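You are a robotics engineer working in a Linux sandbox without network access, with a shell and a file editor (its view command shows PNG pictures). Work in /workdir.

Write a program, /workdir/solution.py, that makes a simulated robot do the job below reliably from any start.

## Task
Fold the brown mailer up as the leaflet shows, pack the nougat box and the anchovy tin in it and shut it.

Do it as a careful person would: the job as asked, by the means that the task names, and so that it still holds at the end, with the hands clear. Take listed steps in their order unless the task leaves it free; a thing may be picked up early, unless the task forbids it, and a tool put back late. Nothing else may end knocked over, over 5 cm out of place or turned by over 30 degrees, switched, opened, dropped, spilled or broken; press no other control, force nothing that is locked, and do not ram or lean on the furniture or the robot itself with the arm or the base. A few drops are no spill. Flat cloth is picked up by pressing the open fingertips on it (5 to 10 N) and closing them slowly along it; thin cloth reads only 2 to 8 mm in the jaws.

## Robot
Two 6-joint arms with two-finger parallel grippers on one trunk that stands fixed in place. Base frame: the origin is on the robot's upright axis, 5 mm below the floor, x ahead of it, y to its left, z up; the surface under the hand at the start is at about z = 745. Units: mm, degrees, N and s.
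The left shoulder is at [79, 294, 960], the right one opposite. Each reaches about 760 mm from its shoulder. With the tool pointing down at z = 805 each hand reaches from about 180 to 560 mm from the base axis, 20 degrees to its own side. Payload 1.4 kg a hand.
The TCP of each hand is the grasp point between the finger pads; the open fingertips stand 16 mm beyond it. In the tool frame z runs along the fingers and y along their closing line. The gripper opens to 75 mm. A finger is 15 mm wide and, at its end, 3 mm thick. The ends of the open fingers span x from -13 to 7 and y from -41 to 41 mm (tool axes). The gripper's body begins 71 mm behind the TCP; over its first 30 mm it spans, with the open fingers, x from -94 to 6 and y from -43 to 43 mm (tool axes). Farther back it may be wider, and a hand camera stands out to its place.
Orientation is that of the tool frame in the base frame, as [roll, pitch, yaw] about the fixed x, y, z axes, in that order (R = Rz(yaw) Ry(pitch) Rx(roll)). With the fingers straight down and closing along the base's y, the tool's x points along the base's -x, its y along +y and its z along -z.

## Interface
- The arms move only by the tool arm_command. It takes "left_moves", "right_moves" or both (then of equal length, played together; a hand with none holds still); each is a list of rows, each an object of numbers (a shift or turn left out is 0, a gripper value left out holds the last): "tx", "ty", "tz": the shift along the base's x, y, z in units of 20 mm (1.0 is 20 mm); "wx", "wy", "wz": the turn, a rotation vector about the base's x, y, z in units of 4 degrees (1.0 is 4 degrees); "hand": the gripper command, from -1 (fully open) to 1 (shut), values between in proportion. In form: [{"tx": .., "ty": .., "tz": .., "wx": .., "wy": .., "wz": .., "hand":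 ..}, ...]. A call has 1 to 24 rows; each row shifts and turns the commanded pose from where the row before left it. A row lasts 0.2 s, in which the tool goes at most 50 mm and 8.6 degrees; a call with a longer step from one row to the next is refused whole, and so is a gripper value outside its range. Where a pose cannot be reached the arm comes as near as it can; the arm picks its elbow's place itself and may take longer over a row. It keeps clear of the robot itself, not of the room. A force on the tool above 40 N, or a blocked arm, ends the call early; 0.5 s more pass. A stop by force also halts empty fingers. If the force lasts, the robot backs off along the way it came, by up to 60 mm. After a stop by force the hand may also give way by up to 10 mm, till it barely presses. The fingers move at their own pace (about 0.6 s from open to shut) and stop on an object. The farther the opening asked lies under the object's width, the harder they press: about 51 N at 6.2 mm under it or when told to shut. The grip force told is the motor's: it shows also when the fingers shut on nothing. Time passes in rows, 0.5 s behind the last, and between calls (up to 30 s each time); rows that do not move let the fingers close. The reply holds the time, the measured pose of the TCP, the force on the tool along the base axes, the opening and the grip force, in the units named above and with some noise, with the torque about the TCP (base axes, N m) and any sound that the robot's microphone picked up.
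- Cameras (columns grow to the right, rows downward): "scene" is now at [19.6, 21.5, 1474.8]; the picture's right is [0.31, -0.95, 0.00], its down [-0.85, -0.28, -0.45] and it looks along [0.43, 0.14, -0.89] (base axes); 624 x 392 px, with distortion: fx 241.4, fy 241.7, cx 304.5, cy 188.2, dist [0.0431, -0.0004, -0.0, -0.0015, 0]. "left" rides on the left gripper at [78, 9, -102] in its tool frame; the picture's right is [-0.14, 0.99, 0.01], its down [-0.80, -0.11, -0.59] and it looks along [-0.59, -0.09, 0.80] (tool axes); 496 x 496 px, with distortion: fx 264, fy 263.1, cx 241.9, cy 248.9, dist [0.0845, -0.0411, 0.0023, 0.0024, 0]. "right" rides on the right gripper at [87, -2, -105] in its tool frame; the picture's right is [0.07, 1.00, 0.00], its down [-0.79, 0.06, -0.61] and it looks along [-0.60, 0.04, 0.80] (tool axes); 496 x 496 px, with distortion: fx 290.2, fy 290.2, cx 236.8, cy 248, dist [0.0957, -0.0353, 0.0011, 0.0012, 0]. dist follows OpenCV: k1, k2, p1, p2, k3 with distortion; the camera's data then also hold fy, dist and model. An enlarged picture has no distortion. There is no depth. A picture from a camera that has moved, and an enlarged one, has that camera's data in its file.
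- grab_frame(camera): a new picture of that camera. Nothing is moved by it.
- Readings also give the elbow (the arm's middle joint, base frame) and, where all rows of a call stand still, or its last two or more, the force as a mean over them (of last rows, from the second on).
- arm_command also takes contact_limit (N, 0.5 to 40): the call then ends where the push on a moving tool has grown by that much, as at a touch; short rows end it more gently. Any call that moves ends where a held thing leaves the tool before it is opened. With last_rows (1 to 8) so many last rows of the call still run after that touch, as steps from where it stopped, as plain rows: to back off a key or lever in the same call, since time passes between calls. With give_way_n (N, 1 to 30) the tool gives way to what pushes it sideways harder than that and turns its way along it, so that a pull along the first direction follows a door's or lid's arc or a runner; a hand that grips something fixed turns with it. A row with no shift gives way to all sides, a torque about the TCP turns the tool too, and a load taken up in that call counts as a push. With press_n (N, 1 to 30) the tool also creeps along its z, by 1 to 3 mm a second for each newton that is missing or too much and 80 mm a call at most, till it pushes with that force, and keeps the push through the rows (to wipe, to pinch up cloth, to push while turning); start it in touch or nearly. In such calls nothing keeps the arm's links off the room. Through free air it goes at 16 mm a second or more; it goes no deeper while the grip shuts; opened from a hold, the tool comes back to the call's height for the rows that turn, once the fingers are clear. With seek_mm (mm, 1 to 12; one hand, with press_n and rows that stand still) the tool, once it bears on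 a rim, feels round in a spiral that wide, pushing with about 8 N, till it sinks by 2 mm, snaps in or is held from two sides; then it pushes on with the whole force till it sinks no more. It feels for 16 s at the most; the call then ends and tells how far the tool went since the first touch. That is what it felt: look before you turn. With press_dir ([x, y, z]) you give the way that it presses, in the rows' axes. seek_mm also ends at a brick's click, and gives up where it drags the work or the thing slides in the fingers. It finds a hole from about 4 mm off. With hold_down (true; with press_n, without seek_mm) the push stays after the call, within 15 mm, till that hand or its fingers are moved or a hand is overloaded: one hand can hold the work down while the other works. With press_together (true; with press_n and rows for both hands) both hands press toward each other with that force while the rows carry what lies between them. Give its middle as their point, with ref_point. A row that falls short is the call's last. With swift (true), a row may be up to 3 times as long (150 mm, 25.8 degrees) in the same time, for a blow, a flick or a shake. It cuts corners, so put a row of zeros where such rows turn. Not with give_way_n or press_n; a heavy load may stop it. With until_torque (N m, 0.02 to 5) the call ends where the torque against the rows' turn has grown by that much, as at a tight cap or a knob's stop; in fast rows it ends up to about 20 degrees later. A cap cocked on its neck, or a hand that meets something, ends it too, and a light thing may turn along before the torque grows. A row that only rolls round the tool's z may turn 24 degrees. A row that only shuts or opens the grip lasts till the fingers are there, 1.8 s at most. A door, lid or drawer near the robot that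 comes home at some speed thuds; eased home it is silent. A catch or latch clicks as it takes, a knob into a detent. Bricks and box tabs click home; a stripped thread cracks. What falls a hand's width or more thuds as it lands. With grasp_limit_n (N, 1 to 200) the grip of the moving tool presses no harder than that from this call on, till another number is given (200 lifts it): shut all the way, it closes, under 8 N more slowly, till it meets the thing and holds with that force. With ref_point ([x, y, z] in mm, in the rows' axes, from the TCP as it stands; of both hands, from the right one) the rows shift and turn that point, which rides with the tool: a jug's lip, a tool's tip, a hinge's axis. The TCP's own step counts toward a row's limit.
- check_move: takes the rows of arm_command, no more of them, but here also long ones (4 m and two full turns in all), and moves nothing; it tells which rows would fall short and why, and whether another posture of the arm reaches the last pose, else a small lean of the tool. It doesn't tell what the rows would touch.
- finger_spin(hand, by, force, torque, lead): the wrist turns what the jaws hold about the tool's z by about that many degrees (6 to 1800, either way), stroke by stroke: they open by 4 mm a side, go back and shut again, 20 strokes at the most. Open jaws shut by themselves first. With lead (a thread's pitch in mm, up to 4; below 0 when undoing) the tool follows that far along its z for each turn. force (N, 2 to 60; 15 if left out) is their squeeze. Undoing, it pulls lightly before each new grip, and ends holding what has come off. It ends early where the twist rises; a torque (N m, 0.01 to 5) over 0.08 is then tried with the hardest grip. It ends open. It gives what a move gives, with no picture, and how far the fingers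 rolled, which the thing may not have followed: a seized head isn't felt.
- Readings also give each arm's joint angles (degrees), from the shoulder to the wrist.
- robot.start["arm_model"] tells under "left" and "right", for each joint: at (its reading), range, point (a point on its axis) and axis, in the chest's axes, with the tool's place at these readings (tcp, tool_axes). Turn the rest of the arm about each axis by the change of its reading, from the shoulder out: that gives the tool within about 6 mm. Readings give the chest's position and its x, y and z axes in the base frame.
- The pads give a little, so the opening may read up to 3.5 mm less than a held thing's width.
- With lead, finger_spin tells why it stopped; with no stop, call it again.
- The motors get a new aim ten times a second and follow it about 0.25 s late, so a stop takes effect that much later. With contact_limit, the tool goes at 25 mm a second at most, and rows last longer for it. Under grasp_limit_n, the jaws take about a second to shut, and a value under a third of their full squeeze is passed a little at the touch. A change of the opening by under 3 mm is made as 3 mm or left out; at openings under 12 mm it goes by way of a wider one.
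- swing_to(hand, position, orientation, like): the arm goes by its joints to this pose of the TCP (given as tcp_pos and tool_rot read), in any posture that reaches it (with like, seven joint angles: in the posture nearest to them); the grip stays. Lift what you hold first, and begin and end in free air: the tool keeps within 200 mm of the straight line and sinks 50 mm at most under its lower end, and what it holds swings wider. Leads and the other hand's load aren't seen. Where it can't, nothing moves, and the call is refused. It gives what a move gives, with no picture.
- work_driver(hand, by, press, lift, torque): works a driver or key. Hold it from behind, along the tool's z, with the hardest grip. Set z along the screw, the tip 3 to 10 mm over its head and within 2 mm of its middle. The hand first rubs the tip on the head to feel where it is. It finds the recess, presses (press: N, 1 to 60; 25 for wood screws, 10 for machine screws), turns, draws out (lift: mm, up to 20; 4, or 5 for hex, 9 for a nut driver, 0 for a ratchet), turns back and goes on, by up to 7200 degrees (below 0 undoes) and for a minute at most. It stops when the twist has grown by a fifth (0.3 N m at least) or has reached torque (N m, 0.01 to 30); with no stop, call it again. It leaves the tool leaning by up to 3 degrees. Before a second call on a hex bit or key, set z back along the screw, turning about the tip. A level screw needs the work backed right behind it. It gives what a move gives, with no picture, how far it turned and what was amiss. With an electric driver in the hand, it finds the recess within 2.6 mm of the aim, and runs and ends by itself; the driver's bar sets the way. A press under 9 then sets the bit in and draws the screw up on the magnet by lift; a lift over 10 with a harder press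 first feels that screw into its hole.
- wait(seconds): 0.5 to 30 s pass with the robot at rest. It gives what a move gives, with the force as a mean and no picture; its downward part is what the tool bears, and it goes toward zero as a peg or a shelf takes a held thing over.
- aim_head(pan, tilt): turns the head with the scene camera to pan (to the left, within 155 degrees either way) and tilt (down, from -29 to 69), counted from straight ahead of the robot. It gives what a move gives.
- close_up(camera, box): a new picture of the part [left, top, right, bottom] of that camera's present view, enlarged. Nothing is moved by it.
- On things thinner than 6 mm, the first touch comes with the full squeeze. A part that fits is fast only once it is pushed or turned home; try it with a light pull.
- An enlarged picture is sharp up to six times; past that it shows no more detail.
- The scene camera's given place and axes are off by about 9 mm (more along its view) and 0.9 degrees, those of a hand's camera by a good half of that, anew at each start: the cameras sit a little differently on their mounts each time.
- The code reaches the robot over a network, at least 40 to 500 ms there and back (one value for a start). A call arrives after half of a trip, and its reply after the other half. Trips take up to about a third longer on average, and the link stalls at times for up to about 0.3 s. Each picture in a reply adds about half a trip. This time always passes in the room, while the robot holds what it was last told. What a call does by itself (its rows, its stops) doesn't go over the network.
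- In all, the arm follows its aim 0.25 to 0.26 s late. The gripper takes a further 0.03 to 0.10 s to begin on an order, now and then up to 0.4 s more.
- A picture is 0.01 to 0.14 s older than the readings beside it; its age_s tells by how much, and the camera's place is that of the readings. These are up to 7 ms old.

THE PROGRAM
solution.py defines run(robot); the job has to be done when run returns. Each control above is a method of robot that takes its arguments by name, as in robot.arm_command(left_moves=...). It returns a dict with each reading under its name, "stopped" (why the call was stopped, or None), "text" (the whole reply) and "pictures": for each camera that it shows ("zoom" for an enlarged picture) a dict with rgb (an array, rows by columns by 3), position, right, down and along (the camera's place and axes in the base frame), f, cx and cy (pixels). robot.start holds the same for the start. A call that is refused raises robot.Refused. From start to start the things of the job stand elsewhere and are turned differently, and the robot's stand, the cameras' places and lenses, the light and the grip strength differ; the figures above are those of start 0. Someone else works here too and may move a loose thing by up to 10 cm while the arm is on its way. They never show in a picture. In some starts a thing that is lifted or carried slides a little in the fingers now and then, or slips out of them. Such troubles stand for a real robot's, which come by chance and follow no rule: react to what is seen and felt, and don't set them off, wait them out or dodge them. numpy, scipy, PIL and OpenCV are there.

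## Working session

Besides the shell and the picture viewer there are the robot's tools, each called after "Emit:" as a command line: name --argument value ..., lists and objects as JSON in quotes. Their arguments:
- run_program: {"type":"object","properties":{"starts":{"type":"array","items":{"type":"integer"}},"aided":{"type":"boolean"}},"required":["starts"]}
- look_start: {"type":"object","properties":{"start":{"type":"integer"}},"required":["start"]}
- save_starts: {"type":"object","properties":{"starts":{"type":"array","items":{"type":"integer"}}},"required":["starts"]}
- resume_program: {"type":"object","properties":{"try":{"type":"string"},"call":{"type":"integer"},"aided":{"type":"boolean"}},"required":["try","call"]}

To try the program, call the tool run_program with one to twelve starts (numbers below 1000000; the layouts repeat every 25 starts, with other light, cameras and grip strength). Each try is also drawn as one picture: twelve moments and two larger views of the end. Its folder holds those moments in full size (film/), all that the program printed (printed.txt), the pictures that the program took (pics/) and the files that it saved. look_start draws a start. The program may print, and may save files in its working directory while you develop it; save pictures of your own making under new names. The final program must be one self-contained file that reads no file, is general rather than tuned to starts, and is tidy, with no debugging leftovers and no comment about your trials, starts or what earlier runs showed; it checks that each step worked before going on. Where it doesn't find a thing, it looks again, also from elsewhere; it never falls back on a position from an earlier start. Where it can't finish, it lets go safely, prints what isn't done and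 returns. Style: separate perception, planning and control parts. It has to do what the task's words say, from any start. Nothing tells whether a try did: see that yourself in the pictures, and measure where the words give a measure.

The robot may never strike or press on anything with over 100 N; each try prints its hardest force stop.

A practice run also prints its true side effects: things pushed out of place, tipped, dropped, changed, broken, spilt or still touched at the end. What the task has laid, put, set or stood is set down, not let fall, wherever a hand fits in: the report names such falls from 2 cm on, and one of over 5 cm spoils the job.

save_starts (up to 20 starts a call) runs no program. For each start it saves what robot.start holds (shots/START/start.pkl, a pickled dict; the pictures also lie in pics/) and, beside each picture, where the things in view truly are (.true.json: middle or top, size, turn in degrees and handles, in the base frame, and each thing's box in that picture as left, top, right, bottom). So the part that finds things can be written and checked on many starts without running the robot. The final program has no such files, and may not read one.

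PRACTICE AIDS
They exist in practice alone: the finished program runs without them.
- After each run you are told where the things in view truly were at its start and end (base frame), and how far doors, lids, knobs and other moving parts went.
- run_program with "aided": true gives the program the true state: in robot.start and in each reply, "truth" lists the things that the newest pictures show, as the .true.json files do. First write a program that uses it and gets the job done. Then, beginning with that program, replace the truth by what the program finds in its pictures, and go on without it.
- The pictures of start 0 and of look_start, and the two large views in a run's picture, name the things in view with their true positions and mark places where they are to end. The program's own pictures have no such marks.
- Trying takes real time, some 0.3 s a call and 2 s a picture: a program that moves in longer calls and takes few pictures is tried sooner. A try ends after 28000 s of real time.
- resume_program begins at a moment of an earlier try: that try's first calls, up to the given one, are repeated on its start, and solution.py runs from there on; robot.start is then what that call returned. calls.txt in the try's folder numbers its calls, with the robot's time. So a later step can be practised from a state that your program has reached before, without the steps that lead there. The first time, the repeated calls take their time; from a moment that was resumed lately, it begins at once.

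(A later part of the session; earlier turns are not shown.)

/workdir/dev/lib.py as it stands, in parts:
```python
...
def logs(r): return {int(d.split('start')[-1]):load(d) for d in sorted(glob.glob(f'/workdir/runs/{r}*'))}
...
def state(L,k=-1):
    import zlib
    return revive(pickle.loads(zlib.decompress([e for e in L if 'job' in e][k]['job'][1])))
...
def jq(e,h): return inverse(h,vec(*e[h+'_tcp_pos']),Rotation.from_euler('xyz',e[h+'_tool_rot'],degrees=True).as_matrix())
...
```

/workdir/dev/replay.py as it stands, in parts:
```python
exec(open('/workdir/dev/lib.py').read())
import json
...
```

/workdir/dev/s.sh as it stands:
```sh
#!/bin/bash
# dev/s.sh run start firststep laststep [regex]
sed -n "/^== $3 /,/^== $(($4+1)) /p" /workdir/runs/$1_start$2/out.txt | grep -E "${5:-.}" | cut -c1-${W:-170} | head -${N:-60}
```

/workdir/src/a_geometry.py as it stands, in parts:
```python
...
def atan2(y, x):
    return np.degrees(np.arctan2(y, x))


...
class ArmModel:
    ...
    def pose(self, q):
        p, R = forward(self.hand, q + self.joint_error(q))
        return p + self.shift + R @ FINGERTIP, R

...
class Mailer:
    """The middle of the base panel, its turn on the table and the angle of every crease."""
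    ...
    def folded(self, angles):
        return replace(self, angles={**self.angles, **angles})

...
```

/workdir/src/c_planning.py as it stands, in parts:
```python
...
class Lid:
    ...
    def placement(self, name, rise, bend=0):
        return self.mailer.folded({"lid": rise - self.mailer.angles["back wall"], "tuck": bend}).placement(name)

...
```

Emit:
run_program --starts '[8008,8010,8012,8013,8016,8019,8022,8024]' --aided true

```text
start 8008: the program ran to its end; ended at 1611 s after 781 calls; force stops 0; side effects: none; picture: runs/096_start8008/film.png
truly, at the start (base frame, mm): brown mailer middle [414.0, 80.0, 739.0], turned -63.0 degrees; nougat box middle [394.0, 475.0, 746.0], turned 127.0 degrees; brown mailer inside top [417.0, 82.0, 740.0], turned -63.0 degrees; anchovy tin middle [470.0, -245.0, 747.0], turned -9.0 degrees; brown mailer left wall top middle [343.0, 221.0, 739.0], turned to 0.0 degrees (shut 90.0, open 0.0); brown mailer left outer wall middle [358.0, 191.0, 739.0], turned to -0.0 degrees (shut 90.0, open 0.0); brown mailer left inner wall middle [328.0, 251.0, 739.0], turned to 0.0 degrees (shut 90.0, open 0.0); brown mailer left front ear middle [289.0, 144.0, 739.0], turned to -0.0 degrees (shut 90.0, open 0.0); brown mailer right front ear middle [391.0, -59.0, 739.0], turned to -0.0 degrees (shut 90.0, open 0.0); brown mailer left back ear middle [437.0, 219.0, 739.0], turned to 0.0 degrees (shut 90.0, open 0.0); brown mailer front wall middle [339.0, 42.0, 739.0], turned to 0.0 degrees (shut 90.0, open 0.0); brown mailer right outer wall middle [470.0, -31.0, 739.0], turned to -0.0 degrees (shut 90.0, open 0.0); brown mailer right wall top middle [485.0, -61.0, 739.0], turned to 0.0 degrees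 (shut 90.0, open 0.0); brown mailer back wall middle [490.0, 118.0, 739.0], turned to -0.0 degrees (shut 90.0, open 0.0); brown mailer right inner wall middle [500.0, -91.0, 739.0], turned to 0.0 degrees (shut 90.0, open 0.0); brown mailer left lid wing middle [517.0, 249.0, 739.0], turned to 0.0 degrees (shut 90.0, open 0.0)
truly, at the end (base frame, mm): brown mailer middle [416.0, -41.0, 739.0], turned -7.0 degrees; brown mailer left wall top middle [327.0, -30.0, 800.0], turned to 92.9 degrees (shut 90.0, open 0.0); brown mailer front wall middle [409.0, -95.0, 769.0], turned to 89.4 degrees (shut 90.0, open 0.0); brown mailer tuck flap middle [410.0, -92.0, 768.0], turned to 88.1 degrees (shut 90.0, open 0.0); brown mailer left lid wing middle [335.0, -30.0, 775.0], turned to 91.5 degrees (shut 90.0, open 0.0); brown mailer left outer wall middle [323.0, -29.0, 770.0], turned to 89.6 degrees (shut 90.0, open 0.0); brown mailer left inner wall middle [330.0, -30.0, 770.0], turned to 86.4 degrees (shut 90.0, open 0.0); brown mailer lid middle [416.0, -41.0, 798.0], turned to 91.5 degrees (shut 90.0, open 0.0); brown mailer left back ear middle [330.0, 0.0, 768.0], turned to 89.5 degrees (shut 90.0, open 0.0); brown mailer right front ear middle [502.0, -83.0, 768.0], turned to 89.5 degrees (shut 90.0, open 0.0); brown mailer right wall top middle [506.0, -52.0, 800.0], turned to 92.1 degrees (shut 90.0, open 0.0); brown mailer right lid wing middle [496.0, -50.0, 775.0], turned to 93.1 degrees (shut 90.0, open 0.0); brown mailer right inner wall middle [502.0, -52.0, 770.0], turned to 87.2 degrees (shut 90.0, open 0.0); brown mailer back wall middle [423.0, 12.0, 770.0], turned to 91.0 degrees (shut 90.0, open 0.0); brown mailer right outer wall middle [509.0, -53.0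, 770.0], turned to 89.6 degrees (shut 90.0, open 0.0); mailer leaflet middle [711.0, -250.0, 870.0], turned -96.0 degrees
truly, parts that move: brown mailer left wall top turns from 90 (shut) to 0 (open) degrees: 0 at the start, 0 to 99.7 on the way, 92.9 at the end; brown mailer left outer wall turns from 90 (shut) to 0 (open) degrees: -0 at the start, -0 to 90.4 on the way, 89.6 at the end; brown mailer left inner wall turns from 90 (shut) to 0 (open) degrees: 0 at the start, 0 to 99 on the way, 86.4 at the end; brown mailer left front ear turns from 90 (shut) to 0 (open) degrees: -0 at the start, -75.4 to 147.3 on the way, 89.5 at the end; brown mailer right front ear turns from 90 (shut) to 0 (open) degrees: -0 at the start, -75.4 to 146.2 on the way, 89.5 at the end; brown mailer left back ear turns from 90 (shut) to 0 (open) degrees: 0 at the start, -73.8 to 146.7 on the way, 89.5 at the end; brown mailer front wall turns from 90 (shut) to 0 (open) degrees: 0 at the start, 0 to 160.1 on the way, 89.4 at the end; brown mailer right outer wall turns from 90 (shut) to 0 (open) degrees: -0 at the start, -0.1 to 90.4 on the way, 89.6 at the end

start 8010: the program ran to its end; ended at 1488 s after 758 calls; force stops 0; side effects: none; picture: runs/096_start8010/film.png
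truly, at the start (base frame, mm): brown mailer middle [509.0, 151.0, 741.0], turned 8.0 degrees; nougat box middle [399.0, 477.0, 748.0], turned -166.0 degrees; brown mailer inside top [509.0, 155.0, 743.0], turned 8.0 degrees; anchovy tin middle [463.0, -33.0, 749.0], turned -17.0 degrees; piston middle [105.0, 819.0, 762.0], turned -101.0 degrees; brown mailer left lid wing middle [382.0, 302.0, 741.0], turned to -0.0 degrees (shut 90.0, open 0.0); brown mailer tuck flap middle [474.0, 395.0, 741.0], turned to -0.0 degrees (shut 90.0, open 0.0); mailer leaflet middle [670.0, -186.0, 872.0], turned -85.0 degrees; steel barrel middle [196.0, 904.0, 792.0], turned -114.0 degrees
truly, at the end (base frame, mm): brown mailer middle [413.0, 6.0, 741.0], turned 4.0 degrees; brown mailer left front ear middle [325.0, -30.0, 771.0], turned to 89.5 degrees (shut 90.0, open 0.0); brown mailer left wall top middle [323.0, 0.0, 802.0], turned to 92.8 degrees (shut 90.0, open 0.0); brown mailer front wall middle [417.0, -48.0, 772.0], turned to 89.4 degrees (shut 90.0, open 0.0); brown mailer tuck flap middle [416.0, -45.0, 771.0], turned to 88.1 degrees (shut 90.0, open 0.0); brown mailer left lid wing middle [333.0, 2.0, 778.0], turned to 94.2 degrees (shut 90.0, open 0.0); brown mailer left outer wall middle [320.0, 0.0, 772.0], turned to 89.6 degrees (shut 90.0, open 0.0); brown mailer left inner wall middle [327.0, 1.0, 772.0], turned to 86.5 degrees (shut 90.0, open 0.0); brown mailer lid middle [413.0, 7.0, 800.0], turned to 91.5 degrees (shut 90.0, open 0.0); brown mailer left back ear middle [321.0, 30.0, 770.0], turned to 89.5 degrees (shut 90.0, open 0.0); brown mailer right front ear middle [505.0, -18.0, 771.0], turned to 89.5 degrees (shut 90.0, open 0.0); brown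 mailer right wall top middle [503.0, 12.0, 802.0], turned to 92.1 degrees (shut 90.0, open 0.0); brown mailer right lid wing middle [492.0, 13.0, 778.0], turned to 97.5 degrees (shut 90.0, open 0.0); brown mailer back wall middle [410.0, 60.0, 772.0], turned to 91.0 degrees (shut 90.0, open 0.0); brown mailer right inner wall middle [499.0, 12.0, 772.0], turned to 87.2 degrees (shut 90.0, open 0.0); brown mailer right outer wall middle [506.0, 12.0, 772.0], turned to 89.6 degrees (shut 90.0, open 0.0)
truly, parts that move: brown mailer left lid wing turns from 90 (shut) to 0 (open) degrees: -0 at the start, -0.3 to 162 on the way, 94.2 at the end; brown mailer tuck flap turns from 90 (shut) to 0 (open) degrees: -0 at the start, -11.3 to 116 on the way, 88.1 at the end; brown mailer left back ear turns from 90 (shut) to 0 (open) degrees: 0 at the start, -74.4 to 149.5 on the way, 89.5 at the end; brown mailer lid turns from 90 (shut) to 0 (open) degrees: 0 at the start, -98.6 to 91.5 on the way, 91.5 at the end; brown mailer left inner wall turns from 90 (shut) to 0 (open) degrees: -0 at the start, -0 to 107.1 on the way, 86.5 at the end; brown mailer left wall top turns from 90 (shut) to 0 (open) degrees: -0 at the start, -0 to 99.5 on the way, 92.8 at the end; brown mailer left outer wall turns from 90 (shut) to 0 (open) degrees: 0 at the start, 0 to 90.4 on the way, 89.6 at the end; brown mailer back wall turns from 90 (shut) to 0 (open) degrees: 0 at the start, 0 to 159.9 on the way, 91 at the end

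start 8012: the program ran to its end; ended at 1792 s after 829 calls; force stops 1, the hardest at 40 N; side effects: none; picture: runs/096_start8012/film.png
truly, at the start (base frame, mm): brown mailer middle [371.0, -13.0, 746.0], turned -87.0 degrees; nougat box middle [438.0, 332.0, 753.0], turned -54.0 degrees; brown mailer inside top [375.0, -13.0, 748.0], turned -87.0 degrees; anchovy tin middle [311.0, -292.0, 755.0], turned -157.0 degrees; brown mailer left front ear middle [282.0, 96.0, 746.0], turned to -0.0 degrees (shut 90.0, open 0.0); brown mailer left outer wall middle [364.0, 111.0, 746.0], turned to -0.0 degrees (shut 90.0, open 0.0); brown mailer left wall top middle [362.0, 144.0, 746.0], turned to 0.0 degrees (shut 90.0, open 0.0); brown mailer left inner wall middle [360.0, 178.0, 746.0], turned to 0.0 degrees (shut 90.0, open 0.0); brown mailer front wall middle [287.0, -18.0, 746.0], turned to 0.0 degrees (shut 90.0, open 0.0); brown mailer left back ear middle [448.0, 105.0, 746.0], turned to 0.0 degrees (shut 90.0, open 0.0); brown mailer back wall middle [455.0, -9.0, 746.0], turned to -0.0 degrees (shut 90.0, open 0.0); brown mailer left lid wing middle [533.0, 100.0, 746.0], turned to 0.0 degrees (shut 90.0, open 0.0); brown mailer right front ear middle [294.0, -131.0, 746.0], turned to -0.0 degrees (shut 90.0, open 0.0); brown mailer lid middle [538.0, -4.0, 746.0], turned to -0.0 degrees (shut 90.0, open 0.0); brown mailer right outer wall middle [377.0, -137.0, 746.0], turned to -0.0 degrees (shut 90.0, open 0.0); brown mailer right back ear middle [460.0, -122.0, 746.0], turned to -0.0 degrees (shut 90.0, open 0.0)
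truly, at the end (base frame, mm): brown mailer left wall top middle [312.0, -2.0, 807.0], turned to 92.7 degrees (shut 90.0, open 0.0); brown mailer front wall middle [402.0, -57.0, 776.0], turned to 89.4 degrees (shut 90.0, open 0.0); brown mailer tuck flap middle [402.0, -54.0, 775.0], turned to 88.1 degrees (shut 90.0, open 0.0); brown mailer left lid wing middle [320.0, -1.0, 782.0], turned to 89.0 degrees (shut 90.0, open 0.0); brown mailer left outer wall middle [309.0, -2.0, 777.0], turned to 89.6 degrees (shut 90.0, open 0.0); brown mailer left inner wall middle [316.0, -2.0, 777.0], turned to 86.6 degrees (shut 90.0, open 0.0); brown mailer lid middle [403.0, -2.0, 805.0], turned to 91.5 degrees (shut 90.0, open 0.0); brown mailer left back ear middle [313.0, 28.0, 775.0], turned to 89.5 degrees (shut 90.0, open 0.0); brown mailer right front ear middle [492.0, -34.0, 775.0], turned to 89.5 degrees (shut 90.0, open 0.0); brown mailer right wall top middle [493.0, -4.0, 807.0], turned to 90.7 degrees (shut 90.0, open 0.0); brown mailer right lid wing middle [485.0, -3.0, 782.0], turned to 89.0 degrees (shut 90.0, open 0.0); brown mailer back wall middle [403.0, 51.0, 777.0], turned to 91.0 degrees (shut 90.0, open 0.0); brown mailer right inner wall middle [489.0, -4.0, 777.0], turned to 88.7 degrees (shut 90.0, open 0.0); brown mailer right outer wall middle [496.0, -4.0, 777.0], turned to 89.5 degrees (shut 90.0, open 0.0); mailer leaflet middle [588.0, -421.0, 877.0], turned -107.0 degrees
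truly, parts that move: brown mailer left front ear turns from 90 (shut) to 0 (open) degrees: -0 at the start, -73.7 to 149.7 on the way, 89.5 at the end; brown mailer left outer wall turns from 90 (shut) to 0 (open) degrees: -0 at the start, -0 to 90.4 on the way, 89.6 at the end; brown mailer left wall top turns from 90 (shut) to 0 (open) degrees: 0 at the start, 0 to 99.7 on the way, 92.7 at the end; brown mailer left inner wall turns from 90 (shut) to 0 (open) degrees: 0 at the start, 0 to 109.3 on the way, 86.6 at the end; brown mailer front wall turns from 90 (shut) to 0 (open) degrees: 0 at the start, 0 to 159.6 on the way, 89.4 at the end; brown mailer left back ear turns from 90 (shut) to 0 (open) degrees: 0 at the start, -73.5 to 147.3 on the way, 89.5 at the end; brown mailer back wall turns from 90 (shut) to 0 (open) degrees: -0 at the start, -0.2 to 159.5 on the way, 91 at the end; brown mailer left lid wing turns from 90 (shut) to 0 (open) degrees: 0 at the start, -0.1 to 149.8 on the way, 89 at the end

start 8013: the program ran to its end; ended at 1533 s after 794 calls; force stops 0; side effects: none; picture: runs/096_start8013/film.png
truly, at the start (base frame, mm): brown mailer middle [470.0, 102.0, 736.0], turned 143.0 degrees; nougat box middle [298.0, -346.0, 743.0], turned 99.0 degrees; brown mailer inside top [468.0, 99.0, 737.0], turned 143.0 degrees; anchovy tin middle [514.0, 331.0, 744.0], turned 19.0 degrees; brown mailer right wall top middle [344.0, 197.0, 736.0], turned to 0.0 degrees (shut 90.0, open 0.0); brown mailer right inner wall middle [317.0, 217.0, 736.0], turned to 0.0 degrees (shut 90.0, open 0.0); brown mailer right front ear middle [429.0, 237.0, 736.0], turned to -0.0 degrees (shut 90.0, open 0.0); brown mailer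 right outer wall middle [371.0, 177.0, 736.0], turned to -0.0 degrees (shut 90.0, open 0.0); brown mailer tuck flap middle [322.0, -95.0, 736.0], turned to -0.0 degrees (shut 90.0, open 0.0); brown mailer right back ear middle [329.0, 104.0, 736.0], turned to -0.0 degrees (shut 90.0, open 0.0); brown mailer right lid wing middle [286.0, 31.0, 736.0], turned to 0.0 degrees (shut 90.0, open 0.0); brown mailer lid middle [370.0, -32.0, 736.0], turned to -0.0 degrees (shut 90.0, open 0.0); brown mailer front wall middle [521.0, 170.0, 736.0], turned to 0.0 degrees (shut 90.0, open 0.0); brown mailer back wall middle [419.0, 35.0, 736.0], turned to -0.0 degrees (shut 90.0, open 0.0); brown mailer left lid wing middle [453.0, -94.0, 736.0], turned to 0.0 degrees (shut 90.0, open 0.0); brown mailer left back ear middle [511.0, -32.0, 736.0], turned to 0.0 degrees (shut 90.0, open 0.0)
truly, at the end (base frame, mm): brown mailer middle [420.0, 0.0, 736.0], turned 2.0 degrees; brown mailer left front ear middle [331.0, -34.0, 765.0], turned to 89.5 degrees (shut 90.0, open 0.0); brown mailer left wall top middle [330.0, -3.0, 797.0], turned to 92.9 degrees (shut 90.0, open 0.0); brown mailer front wall middle [422.0, -55.0, 766.0], turned to 89.2 degrees (shut 90.0, open 0.0); brown mailer tuck flap middle [421.0, -52.0, 765.0], turned to 88.3 degrees (shut 90.0, open 0.0); brown mailer left lid wing middle [338.0, -2.0, 772.0], turned to 90.1 degrees (shut 90.0, open 0.0); brown mailer left outer wall middle [326.0, -3.0, 766.0], turned to 89.6 degrees (shut 90.0, open 0.0); brown mailer left inner wall middle [334.0, -3.0, 766.0], turned to 86.5 degrees (shut 90.0, open 0.0); mailer leaflet middle [511.0, -433.0, 867.0], turned -119.0 degrees; brown mailer lid middle [420.0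, 0.0, 794.0], turned to 91.3 degrees (shut 90.0, open 0.0); brown mailer left back ear middle [329.0, 26.0, 764.0], turned to 89.5 degrees (shut 90.0, open 0.0); brown mailer right front ear middle [511.0, -28.0, 765.0], turned to 89.5 degrees (shut 90.0, open 0.0); brown mailer right wall top middle [510.0, 2.0, 797.0], turned to 91.6 degrees (shut 90.0, open 0.0); brown mailer right lid wing middle [501.0, 3.0, 772.0], turned to 91.5 degrees (shut 90.0, open 0.0); brown mailer back wall middle [418.0, 53.0, 766.0], turned to 91.2 degrees (shut 90.0, open 0.0); brown mailer right inner wall middle [506.0, 2.0, 767.0], turned to 87.7 degrees (shut 90.0, open 0.0)
truly, parts that move: brown mailer right wall top turns from 90 (shut) to 0 (open) degrees: 0 at the start, 0 to 99.1 on the way, 91.6 at the end; brown mailer right inner wall turns from 90 (shut) to 0 (open) degrees: 0 at the start, 0 to 110.1 on the way, 87.7 at the end; brown mailer right front ear turns from 90 (shut) to 0 (open) degrees: -0 at the start, -74.9 to 144.1 on the way, 89.5 at the end; brown mailer right outer wall turns from 90 (shut) to 0 (open) degrees: -0 at the start, -0 to 90.4 on the way, 89.5 at the end; brown mailer tuck flap turns from 90 (shut) to 0 (open) degrees: -0 at the start, -12.4 to 129.8 on the way, 88.3 at the end; brown mailer right back ear turns from 90 (shut) to 0 (open) degrees: -0 at the start, -71.5 to 147.7 on the way, 89.5 at the end; brown mailer right lid wing turns from 90 (shut) to 0 (open) degrees: 0 at the start, 0 to 157.1 on the way, 91.5 at the end; brown mailer lid turns from 90 (shut) to 0 (open) degrees: -0 at the start, -100.2 to 91.3 on the way, 91.3 at the end

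start 8016: the program ran to its end; ended at 1526 s after 823 calls; force stops 1, the hardest at 48 N; side effects: none; picture: runs/096_start8016/film.png
truly, at the start (base frame, mm): brown mailer middle [385.0, -4.0, 736.0], turned -90.0 degrees; nougat box middle [308.0, -323.0, 743.0], turned 109.0 degrees; brown mailer inside top [389.0, -4.0, 738.0], turned -90.0 degrees; anchovy tin middle [465.0, 285.0, 745.0], turned 5.0 degrees; brown mailer right inner wall middle [386.0, -195.0, 736.0], turned to 0.0 degrees (shut 90.0, open 0.0); brown mailer right wall top middle [386.0, -162.0, 736.0], turned to -0.0 degrees (shut 90.0, open 0.0); brown mailer right outer wall middle [385.0, -128.0, 736.0], turned to -0.0 degrees (shut 90.0, open 0.0); brown mailer right front ear middle [302.0, -118.0, 736.0], turned to -0.0 degrees (shut 90.0, open 0.0); brown mailer right back ear middle [468.0, -117.0, 736.0], turned to -0.0 degrees (shut 90.0, open 0.0); brown mailer front wall middle [300.0, -5.0, 736.0], turned to 0.0 degrees (shut 90.0, open 0.0); steel barrel middle [381.0, 660.0, 782.0], turned -66.0 degrees; brown mailer back wall middle [469.0, -4.0, 736.0], turned to -0.0 degrees (shut 90.0, open 0.0); brown mailer right lid wing middle [553.0, -108.0, 736.0], turned to 0.0 degrees (shut 90.0, open 0.0); piston middle [297.0, 714.0, 760.0], turned -119.0 degrees; mailer leaflet middle [501.0, -462.0, 867.0], turned -118.0 degrees; brown mailer lid middle [552.0, -3.0, 736.0], turned to -0.0 degrees (shut 90.0, open 0.0)
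truly, at the end (base frame, mm): brown mailer middle [409.0, -3.0, 736.0], turned -2.0 degrees; brown mailer left wall top middle [319.0, -1.0, 797.0], turned to 92.8 degrees (shut 90.0, open 0.0); brown mailer front wall middle [408.0, -58.0, 766.0], turned to 89.4 degrees (shut 90.0, open 0.0); brown mailer tuck flap middle [408.0, -55.0, 766.0], turned to 88.2 degrees (shut 90.0, open 0.0); brown mailer left lid wing middle [328.0, 0.0, 772.0], turned to 92.1 degrees (shut 90.0, open 0.0); brown mailer left outer wall middle [316.0, -1.0, 767.0], turned to 89.6 degrees (shut 90.0, open 0.0); brown mailer left inner wall middle [323.0, -1.0, 767.0], turned to 86.5 degrees (shut 90.0, open 0.0); brown mailer lid middle [409.0, -3.0, 795.0], turned to 91.4 degrees (shut 90.0, open 0.0); brown mailer left back ear middle [320.0, 29.0, 765.0], turned to 89.5 degrees (shut 90.0, open 0.0); mailer leaflet middle [501.0, -462.0, 867.0], turned -118.0 degrees; brown mailer right front ear middle [498.0, -36.0, 765.0], turned to 89.5 degrees (shut 90.0, open 0.0); brown mailer right wall top middle [499.0, -6.0, 797.0], turned to 92.2 degrees (shut 90.0, open 0.0); brown mailer right lid wing middle [490.0, -4.0, 772.0], turned to 92.6 degrees (shut 90.0, open 0.0); brown mailer right inner wall middle [496.0, -6.0, 767.0], turned to 87.1 degrees (shut 90.0, open 0.0); brown mailer back wall middle [411.0, 50.0, 767.0], turned to 91.0 degrees (shut 90.0, open 0.0); steel barrel middle [381.0, 660.0, 782.0], turned -66.0 degrees
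truly, parts that move: brown mailer right inner wall turns from 90 (shut) to 0 (open) degrees: 0 at the start, 0 to 105.4 on the way, 87.1 at the end; brown mailer right wall top turns from 90 (shut) to 0 (open) degrees: -0 at the start, -0.1 to 98.6 on the way, 92.2 at the end; brown mailer right outer wall turns from 90 (shut) to 0 (open) degrees: -0 at the start, -0 to 90.4 on the way, 89.5 at the end; brown mailer right front ear turns from 90 (shut) to 0 (open) degrees: -0 at the start, -75.7 to 151.3 on the way, 89.5 at the end; brown mailer right back ear turns from 90 (shut) to 0 (open) degrees: -0 at the start, -74.7 to 148.3 on the way, 89.5 at the end; brown mailer front wall turns from 90 (shut) to 0 (open) degrees: 0 at the start, 0 to 160.3 on the way, 89.4 at the end; brown mailer back wall turns from 90 (shut) to 0 (open) degrees: -0 at the start, -0 to 159.9 on the way, 91 at the end; brown mailer right lid wing turns from 90 (shut) to 0 (open) degrees: 0 at the start, -0.1 to 159.1 on the way, 92.6 at the end

start 8019: the program ran to its end; ended at 1464 s after 842 calls; force stops 0; side effects: none; picture: runs/096_start8019/film.png
truly, at the start (base frame, mm): brown mailer middle [410.0, -26.0, 736.0], turned -75.0 degrees; nougat box middle [436.0, 301.0, 743.0], turned -85.0 degrees; brown mailer inside top [413.0, -25.0, 737.0], turned -75.0 degrees; anchovy tin middle [386.0, -321.0, 744.0], turned -35.0 degrees; steel barrel middle [311.0, 654.0, 779.0], turned -138.0 degrees; brown mailer right front ear middle [360.0, -158.0, 736.0], turned to -0.0 degrees (shut 90.0, open 0.0); brown mailer front wall middle [328.0, -49.0, 736.0], turned to 0.0 degrees (shut 90.0, open 0.0); brown mailer right outer wall middle [443.0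, -146.0, 736.0], turned to -0.0 degrees (shut 90.0, open 0.0); brown mailer right wall top middle [451.0, -178.0, 736.0], turned to -0.0 degrees (shut 90.0, open 0.0); brown mailer right inner wall middle [460.0, -210.0, 736.0], turned to 0.0 degrees (shut 90.0, open 0.0); brown mailer left front ear middle [299.0, 61.0, 736.0], turned to -0.0 degrees (shut 90.0, open 0.0); piston middle [258.0, 768.0, 757.0], turned -67.0 degrees; brown mailer right back ear middle [520.0, -114.0, 736.0], turned to -0.0 degrees (shut 90.0, open 0.0); brown mailer back wall middle [491.0, -4.0, 736.0], turned to -0.0 degrees (shut 90.0, open 0.0); brown mailer left outer wall middle [377.0, 93.0, 736.0], turned to -0.0 degrees (shut 90.0, open 0.0); brown mailer left wall top middle [368.0, 126.0, 736.0], turned to 0.0 degrees (shut 90.0, open 0.0)
truly, at the end (base frame, mm): brown mailer left wall top middle [331.0, 7.0, 796.0], turned to 92.8 degrees (shut 90.0, open 0.0); brown mailer front wall middle [422.0, -44.0, 766.0], turned to 89.6 degrees (shut 90.0, open 0.0); brown mailer tuck flap middle [422.0, -41.0, 765.0], turned to 88.1 degrees (shut 90.0, open 0.0); brown mailer left lid wing middle [339.0, 9.0, 772.0], turned to 90.4 degrees (shut 90.0, open 0.0); brown mailer left outer wall middle [327.0, 7.0, 766.0], turned to 89.6 degrees (shut 90.0, open 0.0); brown mailer left inner wall middle [335.0, 8.0, 766.0], turned to 86.5 degrees (shut 90.0, open 0.0); brown mailer lid middle [421.0, 10.0, 794.0], turned to 91.5 degrees (shut 90.0, open 0.0); brown mailer left back ear middle [330.0, 37.0, 764.0], turned to 89.5 degrees (shut 90.0, open 0.0); steel barrel middle [311.0, 654.0, 779.0], turned -138.0 degrees; brown mailer right front ear middle [512.0, -18.0, 765.0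], turned to 89.5 degrees (shut 90.0, open 0.0); brown mailer right wall top middle [511.0, 12.0, 796.0], turned to 92.2 degrees (shut 90.0, open 0.0); mailer leaflet middle [593.0, -426.0, 867.0], turned -108.0 degrees; brown mailer back wall middle [420.0, 63.0, 766.0], turned to 90.8 degrees (shut 90.0, open 0.0); brown mailer right lid wing middle [502.0, 13.0, 772.0], turned to 91.5 degrees (shut 90.0, open 0.0); brown mailer right inner wall middle [507.0, 12.0, 766.0], turned to 87.1 degrees (shut 90.0, open 0.0); brown mailer right outer wall middle [514.0, 12.0, 766.0], turned to 89.6 degrees (shut 90.0, open 0.0)
truly, parts that move: brown mailer right front ear turns from 90 (shut) to 0 (open) degrees: -0 at the start, -76.1 to 148.2 on the way, 89.5 at the end; brown mailer front wall turns from 90 (shut) to 0 (open) degrees: 0 at the start, 0 to 160.4 on the way, 89.6 at the end; brown mailer right outer wall turns from 90 (shut) to 0 (open) degrees: -0 at the start, -0 to 90.4 on the way, 89.6 at the end; brown mailer right wall top turns from 90 (shut) to 0 (open) degrees: -0 at the start, -0.1 to 98.4 on the way, 92.2 at the end; brown mailer right inner wall turns from 90 (shut) to 0 (open) degrees: 0 at the start, 0 to 104.7 on the way, 87.1 at the end; brown mailer left front ear turns from 90 (shut) to 0 (open) degrees: -0 at the start, -76.1 to 149.2 on the way, 89.5 at the end; brown mailer right back ear turns from 90 (shut) to 0 (open) degrees: -0 at the start, -70 to 149.9 on the way, 89.5 at the end; brown mailer back wall turns from 90 (shut) to 0 (open) degrees: -0 at the start, -0 to 158.5 on the way, 90.8 at the end

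start 8022: the program ran to its end; ended at 1530 s after 868 calls; force stops 1, the hardest at 40 N; side effects: none; picture: runs/096_start8022/film.png
truly, at the start (base frame, mm): brown mailer middle [469.0, 74.0, 739.0], turned -76.0 degrees; nougat box middle [436.0, -301.0, 746.0], turned -117.0 degrees; brown mailer inside top [472.0, 75.0, 740.0], turned -76.0 degrees; anchovy tin middle [401.0, 414.0, 748.0], turned 98.0 degrees; brown mailer left front ear middle [361.0, 165.0, 739.0], turned to -0.0 degrees (shut 90.0, open 0.0); brown mailer left outer wall middle [439.0, 195.0, 739.0], turned to -0.0 degrees (shut 90.0, open 0.0); brown mailer left wall top middle [431.0, 228.0, 739.0], turned to 0.0 degrees (shut 90.0, open 0.0); brown mailer left inner wall middle [424.0, 260.0, 739.0], turned to 0.0 degrees (shut 90.0, open 0.0); brown mailer front wall middle [387.0, 54.0, 739.0], turned to 0.0 degrees (shut 90.0, open 0.0); brown mailer left back ear middle [523.0, 204.0, 739.0], turned to 0.0 degrees (shut 90.0, open 0.0); brown mailer right front ear middle [414.0, -56.0, 739.0], turned to -0.0 degrees (shut 90.0, open 0.0); brown mailer back wall middle [551.0, 94.0, 739.0], turned to -0.0 degrees (shut 90.0, open 0.0); brown mailer left lid wing middle [607.0, 215.0, 739.0], turned to 0.0 degrees (shut 90.0, open 0.0); brown mailer right outer wall middle [498.0, -46.0, 739.0], turned to -0.0 degrees (shut 90.0, open 0.0); brown mailer right wall top middle [506.0, -79.0, 739.0], turned to 0.0 degrees (shut 90.0, open 0.0); brown mailer right inner wall middle [513.0, -112.0, 739.0], turned to 0.0 degrees (shut 90.0, open 0.0)
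truly, at the end (base frame, mm): brown mailer middle [419.0, -12.0, 739.0], turned -4.0 degrees; brown mailer left wall top middle [329.0, -6.0, 800.0], turned to 92.8 degrees (shut 90.0, open 0.0); brown mailer front wall middle [416.0, -66.0, 769.0], turned to 89.2 degrees (shut 90.0, open 0.0); brown mailer tuck flap middle [416.0, -63.0, 768.0], turned to 88.3 degrees (shut 90.0, open 0.0); brown mailer left lid wing middle [338.0, -6.0, 775.0], turned to 91.9 degrees (shut 90.0, open 0.0); brown mailer left outer wall middle [326.0, -6.0, 770.0], turned to 89.6 degrees (shut 90.0, open 0.0); brown mailer left inner wall middle [333.0, -6.0, 770.0], turned to 86.5 degrees (shut 90.0, open 0.0); brown mailer lid middle [419.0, -12.0, 798.0], turned to 91.3 degrees (shut 90.0, open 0.0); brown mailer left back ear middle [331.0, 24.0, 768.0], turned to 89.5 degrees (shut 90.0, open 0.0); brown mailer right front ear middle [507.0, -48.0, 768.0], turned to 89.5 degrees (shut 90.0, open 0.0); brown mailer right wall top middle [509.0, -18.0, 800.0], turned to 91.9 degrees (shut 90.0, open 0.0); brown mailer right lid wing middle [499.0, -16.0, 775.0], turned to 95.0 degrees (shut 90.0, open 0.0); brown mailer right inner wall middle [505.0, -18.0, 770.0], turned to 87.4 degrees (shut 90.0, open 0.0); brown mailer back wall middle [423.0, 41.0, 770.0], turned to 91.2 degrees (shut 90.0, open 0.0); brown mailer right outer wall middle [512.0, -18.0, 770.0], turned to 89.6 degrees (shut 90.0, open 0.0)
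truly, parts that move: brown mailer left front ear turns from 90 (shut) to 0 (open) degrees: -0 at the start, -78.1 to 148.2 on the way, 89.5 at the end; brown mailer left outer wall turns from 90 (shut) to 0 (open) degrees: -0 at the start, -0 to 90.4 on the way, 89.6 at the end; brown mailer left wall top turns from 90 (shut) to 0 (open) degrees: 0 at the start, 0 to 98.9 on the way, 92.8 at the end; brown mailer left inner wall turns from 90 (shut) to 0 (open) degrees: 0 at the start, 0 to 110.9 on the way, 86.5 at the end; brown mailer front wall turns from 90 (shut) to 0 (open) degrees: 0 at the start, 0 to 161 on the way, 89.2 at the end; brown mailer left back ear turns from 90 (shut) to 0 (open) degrees: 0 at the start, -73.8 to 148.3 on the way, 89.5 at the end; brown mailer right front ear turns from 90 (shut) to 0 (open) degrees: -0 at the start, -78.1 to 145.2 on the way, 89.5 at the end; brown mailer back wall turns from 90 (shut) to 0 (open) degrees: -0 at the start, -0.2 to 159.7 on the way, 91.2 at the end

start 8024: the program ran to its end; ended at 1643 s after 920 calls; force stops 1, the hardest at 40 N; side effects: none; picture: runs/096_start8024/film.png
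truly, at the start (base frame, mm): brown mailer middle [464.0, 58.0, 735.0], turned -61.0 degrees; nougat box middle [554.0, 356.0, 742.0], turned 30.0 degrees; brown mailer inside top [468.0, 60.0, 736.0], turned -61.0 degrees; anchovy tin middle [545.0, -338.0, 743.0], turned -48.0 degrees; brown mailer right front ear middle [446.0, -81.0, 735.0], turned to -0.0 degrees (shut 90.0, open 0.0); brown mailer front wall middle [391.0, 18.0, 735.0], turned to 0.0 degrees (shut 90.0, open 0.0); steel barrel middle [253.0, 708.0, 781.0], turned -41.0 degrees; brown mailer right outer wall middle [524.0, -51.0, 735.0], turned to -0.0 degrees (shut 90.0, open 0.0); brown mailer right wall top middle [540.0, -80.0, 735.0], turned to 0.0 degrees (shut 90.0, open 0.0); brown mailer left front ear middle [337.0, 118.0, 735.0], turned to -0.0 degrees (shut 90.0, open 0.0); brown mailer right inner wall middle [556.0, -109.0, 735.0], turned to 0.0 degrees (shut 90.0, open 0.0); brown mailer left inner wall middle [372.0, 226.0, 735.0], turned to 0.0 degrees (shut 90.0, open 0.0); brown mailer left wall top middle [388.0, 197.0, 735.0], turned to 0.0 degrees (shut 90.0, open 0.0); brown mailer left outer wall middle [405.0, 167.0, 735.0], turned to -0.0 degrees (shut 90.0, open 0.0); brown mailer right back ear middle [592.0, -2.0, 735.0], turned to -0.0 degrees (shut 90.0, open 0.0); brown mailer back wall middle [539.0, 99.0, 735.0], turned to -0.0 degrees (shut 90.0, open 0.0)
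truly, at the end (base frame, mm): brown mailer middle [442.0, -47.0, 735.0], turned 1.0 degrees; nougat box middle [445.0, -47.0, 745.0], turned 2.0 degrees; brown mailer inside top [441.0, -43.0, 736.0], turned 1.0 degrees; anchovy tin middle [447.0, -47.0, 763.0], turned 3.0 degrees; brown mailer tuck flap middle [443.0, -103.0, 868.0], turned to 19.5 degrees (shut 90.0, open 0.0); brown mailer left lid wing middle [360.0, -52.0, 811.0], turned to 89.8 degrees (shut 90.0, open 0.0); brown mailer left wall top middle [351.0, -49.0, 796.0], turned to 92.9 degrees (shut 90.0, open 0.0); brown mailer left outer wall middle [348.0, -49.0, 766.0], turned to 89.6 degrees (shut 90.0, open 0.0); brown mailer left inner wall middle [355.0, -49.0, 766.0], turned to 86.5 degrees (shut 90.0, open 0.0); brown mailer front wall middle [443.0, -101.0, 765.0], turned to 90.3 degrees (shut 90.0, open 0.0); brown mailer lid middle [441.0, -36.0, 828.0], turned to 51.1 degrees (shut 90.0, open 0.0); brown mailer left back ear middle [351.0, -19.0, 764.0], turned to 89.5 degrees (shut 90.0, open 0.0); brown mailer right lid wing middle [523.0, -47.0, 811.0], turned to 92.2 degrees (shut 90.0, open 0.0); brown mailer back wall middle [440.0, 7.0, 766.0], turned to 91.2 degrees (shut 90.0, open 0.0); brown mailer right wall top middle [532.0, -44.0, 796.0], turned to 91.6 degrees (shut 90.0, open 0.0); brown mailer right inner wall middle [528.0, -44.0, 766.0], turned to 87.8 degrees (shut 90.0, open 0.0)
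truly, parts that move: brown mailer right front ear turns from 90 (shut) to 0 (open) degrees: -0 at the start, -76.1 to 145.6 on the way, 89.5 at the end; brown mailer front wall turns from 90 (shut) to 0 (open) degrees: 0 at the start, 0 to 160.4 on the way, 90.3 at the end; brown mailer right outer wall turns from 90 (shut) to 0 (open) degrees: -0 at the start, -0 to 90.4 on the way, 89.5 at the end; brown mailer right wall top turns from 90 (shut) to 0 (open) degrees: 0 at the start, 0 to 99.6 on the way, 91.6 at the end; brown mailer left front ear turns from 90 (shut) to 0 (open) degrees: -0 at the start, -76.1 to 145.8 on the way, 89.5 at the end; brown mailer right inner wall turns from 90 (shut) to 0 (open) degrees: 0 at the start, 0 to 109.2 on the way, 87.8 at the end; brown mailer left inner wall turns from 90 (shut) to 0 (open) degrees: 0 at the start, 0 to 99 on the way, 86.5 at the end; brown mailer left wall top turns from 90 (shut) to 0 (open) degrees: 0 at the start, 0 to 99.7 on the way, 92.9 at the end
```

```bash
cd /workdir && for s in 8008 8010 8012 8013 8016 8019 8022 8024; do echo "-- $s"; grep -E '^(EXC|TROUBLE)' runs/096_start$s/out.txt | cut -c1-120; N=70 dev/s.sh 096 $s 12 12 | awk '/^rise/{z=$4; sub("z","",z); if(z+0<=2 && !d){print; d=1}; next} /braced/{d=0} /lid138|both159.* l e|home170|click/{next} /home180/{h++; if(h%3) next} {print}' | cut -c1-110; done
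```

```text
-- 8008
== 12 shut the lid #693 t1448 cpu36
. braced #702 t1477 l e[1 3 -1] F[0 -1 -1] w72.2 | 409 -2 -1 l=36
. tuck112 #708 t1488 r e[-5 -2 -4] F[0 2 -1] w0.0 | 409 -2 -1 l=33 t=70
. both159 #725 t1502 r e[-5 -6 -4] F[0 5 2] w0.0 | 411 -14 -4 l=41 t=73
. home180 #734 t1520 l e[7 2 15] F[0 0 -10] w72.2 | 416 -26 -8 l=61 t=52
LOOK #737 t1529 q0.89 419 -19 -7 (+3 +7 -0 +1) fw=91 bw=92 l=20 t=57(56)
. braced #745 t1555 l e[0 3 -2] F[0 -1 -1] w71.8 | 415 -31 -8 l=40
. tuck112 #751 t1567 r e[-2 -2 -2] F[0 3 -1] w0.0 | 415 -31 -8 t=125
rise150 t126 clear19 z1 fwy-84 l[2. 1.] -2 r[-1. -1.]
. both159 #768 t1580 r e[-3 -2 -2] F[0 3 1] w0.0 | 415 -31 -8 l=61
. home180 #777 t1598 l e[0 -1 -5] F[0 0 -10] w72.2 | 416 -41 -7
LOOK #780 t1608 q0.88 418 -34 -6 (+2 +7 -0 +1) bw=91 l=87(92) t=89
DONE
-- 8010
== 12 shut the lid #713 t1410 cpu37
. braced #722 t1438 l e[0 0 0] F[0 -1 -1] w71.5 | 411 14 1 l=43
. tuck112 #728 t1448 r e[8 -7 -3] F[0 2 -1] w0.0 | 413 19 2 l=46 t=116
rise151 t116 clear10 z-2 fwy-32 l[4. -2.] -2 r[-4. -2.]
. both159 #745 t1460 r e[6 -3 -3] F[0 5 1] w0.0 | 414 22 3 l=68
. home180 #754 t1476 l e[-2 -3 -5] F[0 0 -10] w71.8 | 413 6 4
LOOK #757 t1485 q0.89 414 2 3 (+1 -4 -0 -1) bw=91 l=92 t=81(88)
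DONE
-- 8012
TROUBLE a move was cut short: stopped in row 19 (left hand): the force on the tool passed its limi
== 12 shut the lid #744 t1631 cpu38
SPOIL
. braced #753 t1661 l e[2 3 -2] F[0 -1 -1] w72.5 | 401 4 1 l=37
. tuck112 #759 t1672 r e[-4 -3 0] F[0 0 0] w0.0 | 400 3 1 t=97
rise151 t99 clear-6 z2 fwy-52 l[2. 2.] -2 r[-3. 3.]
. both159 #776 t1687 r e[0 -3 3] F[0 2 -1] w0.0 | 401 2 0 l=60 t=99
. home180 #785 t1705 l e[3 2 0] F[0 0 -10] w72.5 | 402 -3 0 l=85 t=57
LOOK #788 t1715 q0.87 416 -3 -0 (+14 +0 -0 -0) fw=92 bw=91 l=47 t=63(61)
. braced #793 t1732 l e[-1 2 -4] F[0 -1 -1] w72.2 | 402 -4 0
. tuck112 #799 t1745 r e[-3 -2 1] F[0 2 -1] w0.0 | 402 -1 0 bw=90 l=50 t=113
rise149 t112 clear6 z2 fwy-53 l[2. -2.] -1 r[-2. 0.]
. both159 #816 t1760 r e[-4 -2 1] F[0 3 0] w0.0 | 402 1 -1 l=69 t=111
. home180 #825 t1779 l e[3 4 -5] F[0 0 -10] w72.5 | 403 -3 -1
LOOK #828 t1789 q0.85 416 -3 -1 (+13 +0 -0 +0) fw=90 l=87(92) t=88
DONE
-- 8013
== 12 shut the lid #749 t1454 cpu37
. braced #758 t1482 l e[-5 1 -2] F[0 -1 -1] w72.0 | 419 4 2 fw=90 l=38
. tuck112 #764 t1493 r e[3 -3 -3] F[0 2 -1] w0.0 | 419 4 2 t=129
rise149 t130 clear22 z2 fwy-50 l[0. 1.] -2 r[-2. -2.]
. both159 #781 t1504 r e[1 -2 -3] F[0 4 1] w0.0 | 419 4 2 l=62
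. home180 #790 t1521 l e[-7 2 -5] F[0 0 -10] w72.0 | 420 0 2
LOOK #793 t1530 q0.88 412 -3 1 (-8 -3 -1 -1) bw=91 l=92 t=88
DONE
-- 8016
TROUBLE a move was cut short: stopped in row 5 (left hand): the force on the tool passed its limit
== 12 shut the lid #778 t1452 cpu42
. braced #787 t1480 l e[0 3 -2] F[0 -1 -1] w72.2 | 407 8 0 l=39
. tuck112 #793 t1490 r e[-2 -1 -2] F[0 2 -1] w0.0 | 407 7 0 t=129
rise151 t132 clear24 z-1 fwy-49 l[1. 3.] -2 r[-1. -2.]
. both159 #810 t1499 r e[-2 -1 -2] F[0 3 1] w0.0 | 408 5 0 l=60 t=132
. home180 #819 t1515 l e[1 -1 -4] F[0 0 -10] w72.6 | 409 -3 -2
LOOK #822 t1523 q0.88 416 -8 -2 (+7 -5 -1 +0) bw=91 l=89(91) t=88
DONE
-- 8019
== 12 shut the lid #756 t1338 cpu39
SPOIL
. braced #765 t1364 l e[-2 0 -2] F[0 -1 -1] w72.2 | 419 8 1 fw=90
. tuck112 #771 t1373 r e[-4 -1 1] F[0 0 0] w0.0 | 419 8 1 t=97
rise151 t100 clear-5 z2 fwy-46 l[1. -1.] -2 r[-1. -1.]
. both159 #788 t1382 r e[-1 -2 -1] F[0 1 0] w0.0 | 419 8 1 l=62
. home180 #797 t1395 l e[-5 6 -1] F[0 0 -10] w72.5 | 419 8 1 t=55
LOOK #800 t1403 q0.82 412 4 0 (-7 -4 +0 -1) fw=91 bw=92 l=48
. braced #806 t1419 l e[-5 2 -3] F[0 -1 -1] w72.0 | 419 7 1
. tuck112 #812 t1430 r e[0 -2 0] F[0 2 -1] w0.0 | 420 12 1 l=50 t=114
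rise149 t115 clear9 z1 fwy-41 l[2. -2.] -1 r[-1. -2.]
. both159 #829 t1438 r e[-2 -1 -2] F[0 2 1] w0.0 | 420 13 1 l=69
. home180 #838 t1452 l e[-4 4 -6] F[0 0 -10] w72.5 | 421 10 1
LOOK #841 t1460 q0.86 412 5 1 (-9 -5 +0 -0) fw=90 bw=91 l=86(92) t=93(88)
DONE
-- 8022
TROUBLE a move was cut short: stopped in row 2 (right hand): the force on the tool passed its limi
== 12 shut the lid #782 t1402 cpu41
. braced #791 t1429 l e[-1 2 1] F[0 -1 -1] w72.3 | 415 8 0 fw=90 l=37
. tuck112 #797 t1438 r e[-5 -2 -5] F[0 2 -1] w0.0 | 415 7 0 l=34 t=70
. both159 #814 t1446 r e[-3 -5 -3] F[0 5 3] w0.0 | 416 -4 -3 l=42 t=73
. home180 #823 t1460 l e[0 5 14] F[0 0 -10] w72.2 | 419 -10 -4 l=68 t=38
LOOK #826 t1469 q0.91 422 -14 -5 (+3 -3 -2 -1) bw=95 l=22(27) t=69(55)
. braced #832 t1486 l e[-3 1 1] F[0 -1 -1] w72.0 | 418 -14 -4 l=44
. tuck112 #838 t1496 r e[-1 -4 -3] F[0 2 -1] w0.0 | 419 -12 -4 l=46 t=119
rise149 t119 clear12 z1 fwy-66 l[-0. 2.] -2 r[-2. -2.]
. both159 #855 t1504 r e[-2 -1 -1] F[0 4 1] w0.0 | 419 -12 -4 l=67
. home180 #864 t1518 l e[-3 6 -1] F[0 0 -10] w72.2 | 419 -12 -4
LOOK #867 t1527 q0.88 419 -16 -4 (+0 -4 -2 -0) bw=91 l=87(91) t=89
DONE
-- 8024
TROUBLE a move was cut short: stopped in row 11 (right hand): the force on the tool passed its lim
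EXC Trouble('it did not take') ['shut:2121', 'achieve:1844']
== 12 shut the lid #713 t1330 cpu41
. braced #722 t1358 l e[0 2 1] F[0 -1 -1] w71.9 | 414 -5 -1 l=38
. tuck112 #728 t1368 r e[-1 -4 -6] F[0 2 -1] w0.0 | 414 -5 -1 l=36 t=117
. both159 #745 t1376 r e[0 -2 -3] F[0 3 3] w0.0 | 416 -11 -3 l=52 t=123
. home180 #754 t1391 l e[0 8 -1] F[0 0 -10] w72.3 | 417 -8 -4 bw=89 l=90 t=-11
LOOK #757 t1400 q0.89 413 2 -4 (-4 +8 -0 +1) fw=91 bw=91 l=48 t=7(11)
. braced #762 t1416 l e[-3 1 -3] F[0 -1 -1] w71.6 | 417 -7 -4
. tuck112 #768 t1428 r e[-3 -1 -2] F[0 5 -2] w0.0 | 422 5 -4 bw=89 l=76 t=18
rise174 t18 clear-52 z-1 fwy-49 l[6. -3.] -0 r[-1. 0.]
. both159 #785 t1437 r e[-2 0 3] F[0 2 0] w0.0 | 423 5 -3 l=88
. home180 #794 t1452 l e[-4 0 -1] F[0 0 -10] w71.9 | 421 -14 -1
LOOK #797 t1461 q0.86 418 -5 0 (-3 +9 -0 +1) t=8(19)
. braced #803 t1478 l e[-4 1 -2] F[0 -1 -1] w72.6 | 421 -14 -1
. tuck112 #809 t1490 r e[-5 -1 -1] F[0 5 -2] w0.0 | 426 -3 0 bw=90 l=76
rise174 t19 clear-52 z-2 fwy-57 l[5. -5.] 0 r[-1. 1.]
. both159 #826 t1498 r e[-1 -1 4] F[0 3 -1] w0.0 | 427 -3 2 tilt1 l=88
. home180 #835 t1514 l e[-5 0 -1] F[0 0 -10] w72.6 | 429 -28 -1
LOOK #838 t1522 q0.84 425 -20 -0 (-4 +8 -0 +1)
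. braced #844 t1538 l e[-4 0 -1] F[0 -1 -1] w71.9 | 429 -28 -1
. tuck112 #850 t1550 r e[-7 -1 -2] F[0 5 -2] w0.0 | 433 -18 -2 bw=89 l=76
rise174 t19 clear-52 z-1 fwy-72 l[5. -4.] -0 r[-1. 1.]
. both159 #867 t1559 r e[-2 -1 3] F[0 2 -1] w0.0 | 435 -17 0 tilt1 l=88
```

```bash
cd /workdir && grep -h -B1 "^TROUBLE" runs/096_start*/out.txt | grep NOTE | sed 's/the force on the tool passed its limit//' | cut -c1-210; python3 - <<'P'
exec(open('dev/lib.py').read())
for s,L in logs('096').items():
    S=state(L); m=S['left']['model']; mr=S['right']['model']
    for i,e in enumerate(L):
        if 'fit' in e: M=Mailer(**e['fit']); t={x['name']:x for x in e['truth']}; y0=t['brown mailer']['centre'][1] if 'brown mailer' in t else np.nan
        if 'pic' in e and e['step']==12 and any(k in e['pic']['tag'] for k in('braced','tuck112')):
            st=e['state']; p,R=m.pose(jq(st,'left')); w=st['left_grip_width']; A=(p-w/2*R[:,1]-M.centre)@M.axes; B=(p+w/2*R[:,1]-M.centre)@M.axes
            t={x['name']:x for x in e['truth']}; r=(mr.pose(jq(st,'right'))[0]-M.centre)@M.axes
            rise=91.2+t['brown mailer lid']['now']; dy=t['brown mailer']['centre'][1]-y0; out=f"{s} {e['pic']['tag'][-6:]} A{A[1:]} B{B[1:]} felt{atan2(A[2]-61,A[1]-53)+3.5:.0f} true{rise:.0f} dy{dy:.0f}"
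            if 'tuck112' in e['pic']['tag']:
                b=t['brown mailer tuck flap']['now']; turn,sh=replace(M,centre=M.centre+dy*Y).folded({'back wall':91.2,'lid':rise-91.2,'tuck':b}).placement('tuck'); out=f"      t{b:.0f} true{rise:.0f} dy{dy:.0f} finger on tuck {turn.T@(mr.pose(jq(st,'right'))[0]-sh)}"
            print(out)
            if s==8024 and i>765: break
P
```

```text
NOTE 232 ['stopped in row 19 (left hand):  at 40 N '] ['pry_up', 'mv']
NOTE 577 ['stopped in row 5 (left hand):  at 48 N '] ['squeeze_side', 'mv']
NOTE 326 ['the right forearm leant on something, up to 5 N', 'stopped in row 2 (right hand):  at 40 N ['push_round', 'mv']
NOTE 511 ['heard: click, click', 'stopped in row 11 (right hand):  at 40 N '] ['squeeze_side', 'mv']
8008 braced A[ 16.1 105. ] B[60.1 47.7] felt133 true128 dy-5
      t70 true124 dy-5 finger on tuck [ -5.1 253.5  51. ]
8008 braced A[ 14.4 103.3] B[59.9 47.7] felt136 true132 dy-5
      t125 true132 dy-5 finger on tuck [ -2.3 269.1  -1.7]
8010 braced A[ 14.1 106.8] B[56.5 49.3] felt134 true134 dy-1
      t116 true137 dy4 finger on tuck [  7.5 264.4  -2.8]
8012 braced A[ 16.7 104.7] B[60.7 47.1] felt133 true128 dy-5
      t97 true128 dy-6 finger on tuck [ -4.  272.9  -1.3]
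8012 braced A[ 14.1 101.6] B[59.5 45.5] felt137 true140 dy-1
      t113 true141 dy2 finger on tuck [ -2.6 252.    2. ]
8013 braced A[ 14.4 104.3] B[58.1 47.1] felt135 true129 dy-7
      t129 true129 dy-7 finger on tuck [  2.7 272.9  -0.8]
8016 braced A[ 17.  104.3] B[60.8 46.9] felt133 true130 dy-5
      t129 true129 dy-6 finger on tuck [ -2.  271.5  -0.5]
8019 braced A[ 13.5 104.7] B[57.  47.1] felt136 true131 dy-5
      t97 true131 dy-5 finger on tuck [ -3.8 265.   -3.5]
8019 braced A[ 13.3 101.8] B[59.1 46.2] felt138 true138 dy-1
      t114 true141 dy4 finger on tuck [  0.4 254.6  -0.5]
8022 braced A[ 14.8 107.4] B[59.1 50.3] felt133 true128 dy-6
      t70 true125 dy-7 finger on tuck [ -4.7 251.6  51.6]
8022 braced A[ 11.2 104.5] B[58.6 50.4] felt137 true135 dy-3
      t119 true137 dy-1 finger on tuck [ -1.2 263.5  -2.6]
8024 braced A[ 15.3 107.3] B[58.8 49.9] felt133 true129 dy-5
      t117 true127 dy-5 finger on tuck [ -0.9 278.1   8.8]
8024 braced A[ 13.2 101.9] B[58.2 46.2] felt138 true140 dy-1
      t18 true167 dy11 finger on tuck [ -2.5 213.1  -7.3]
```

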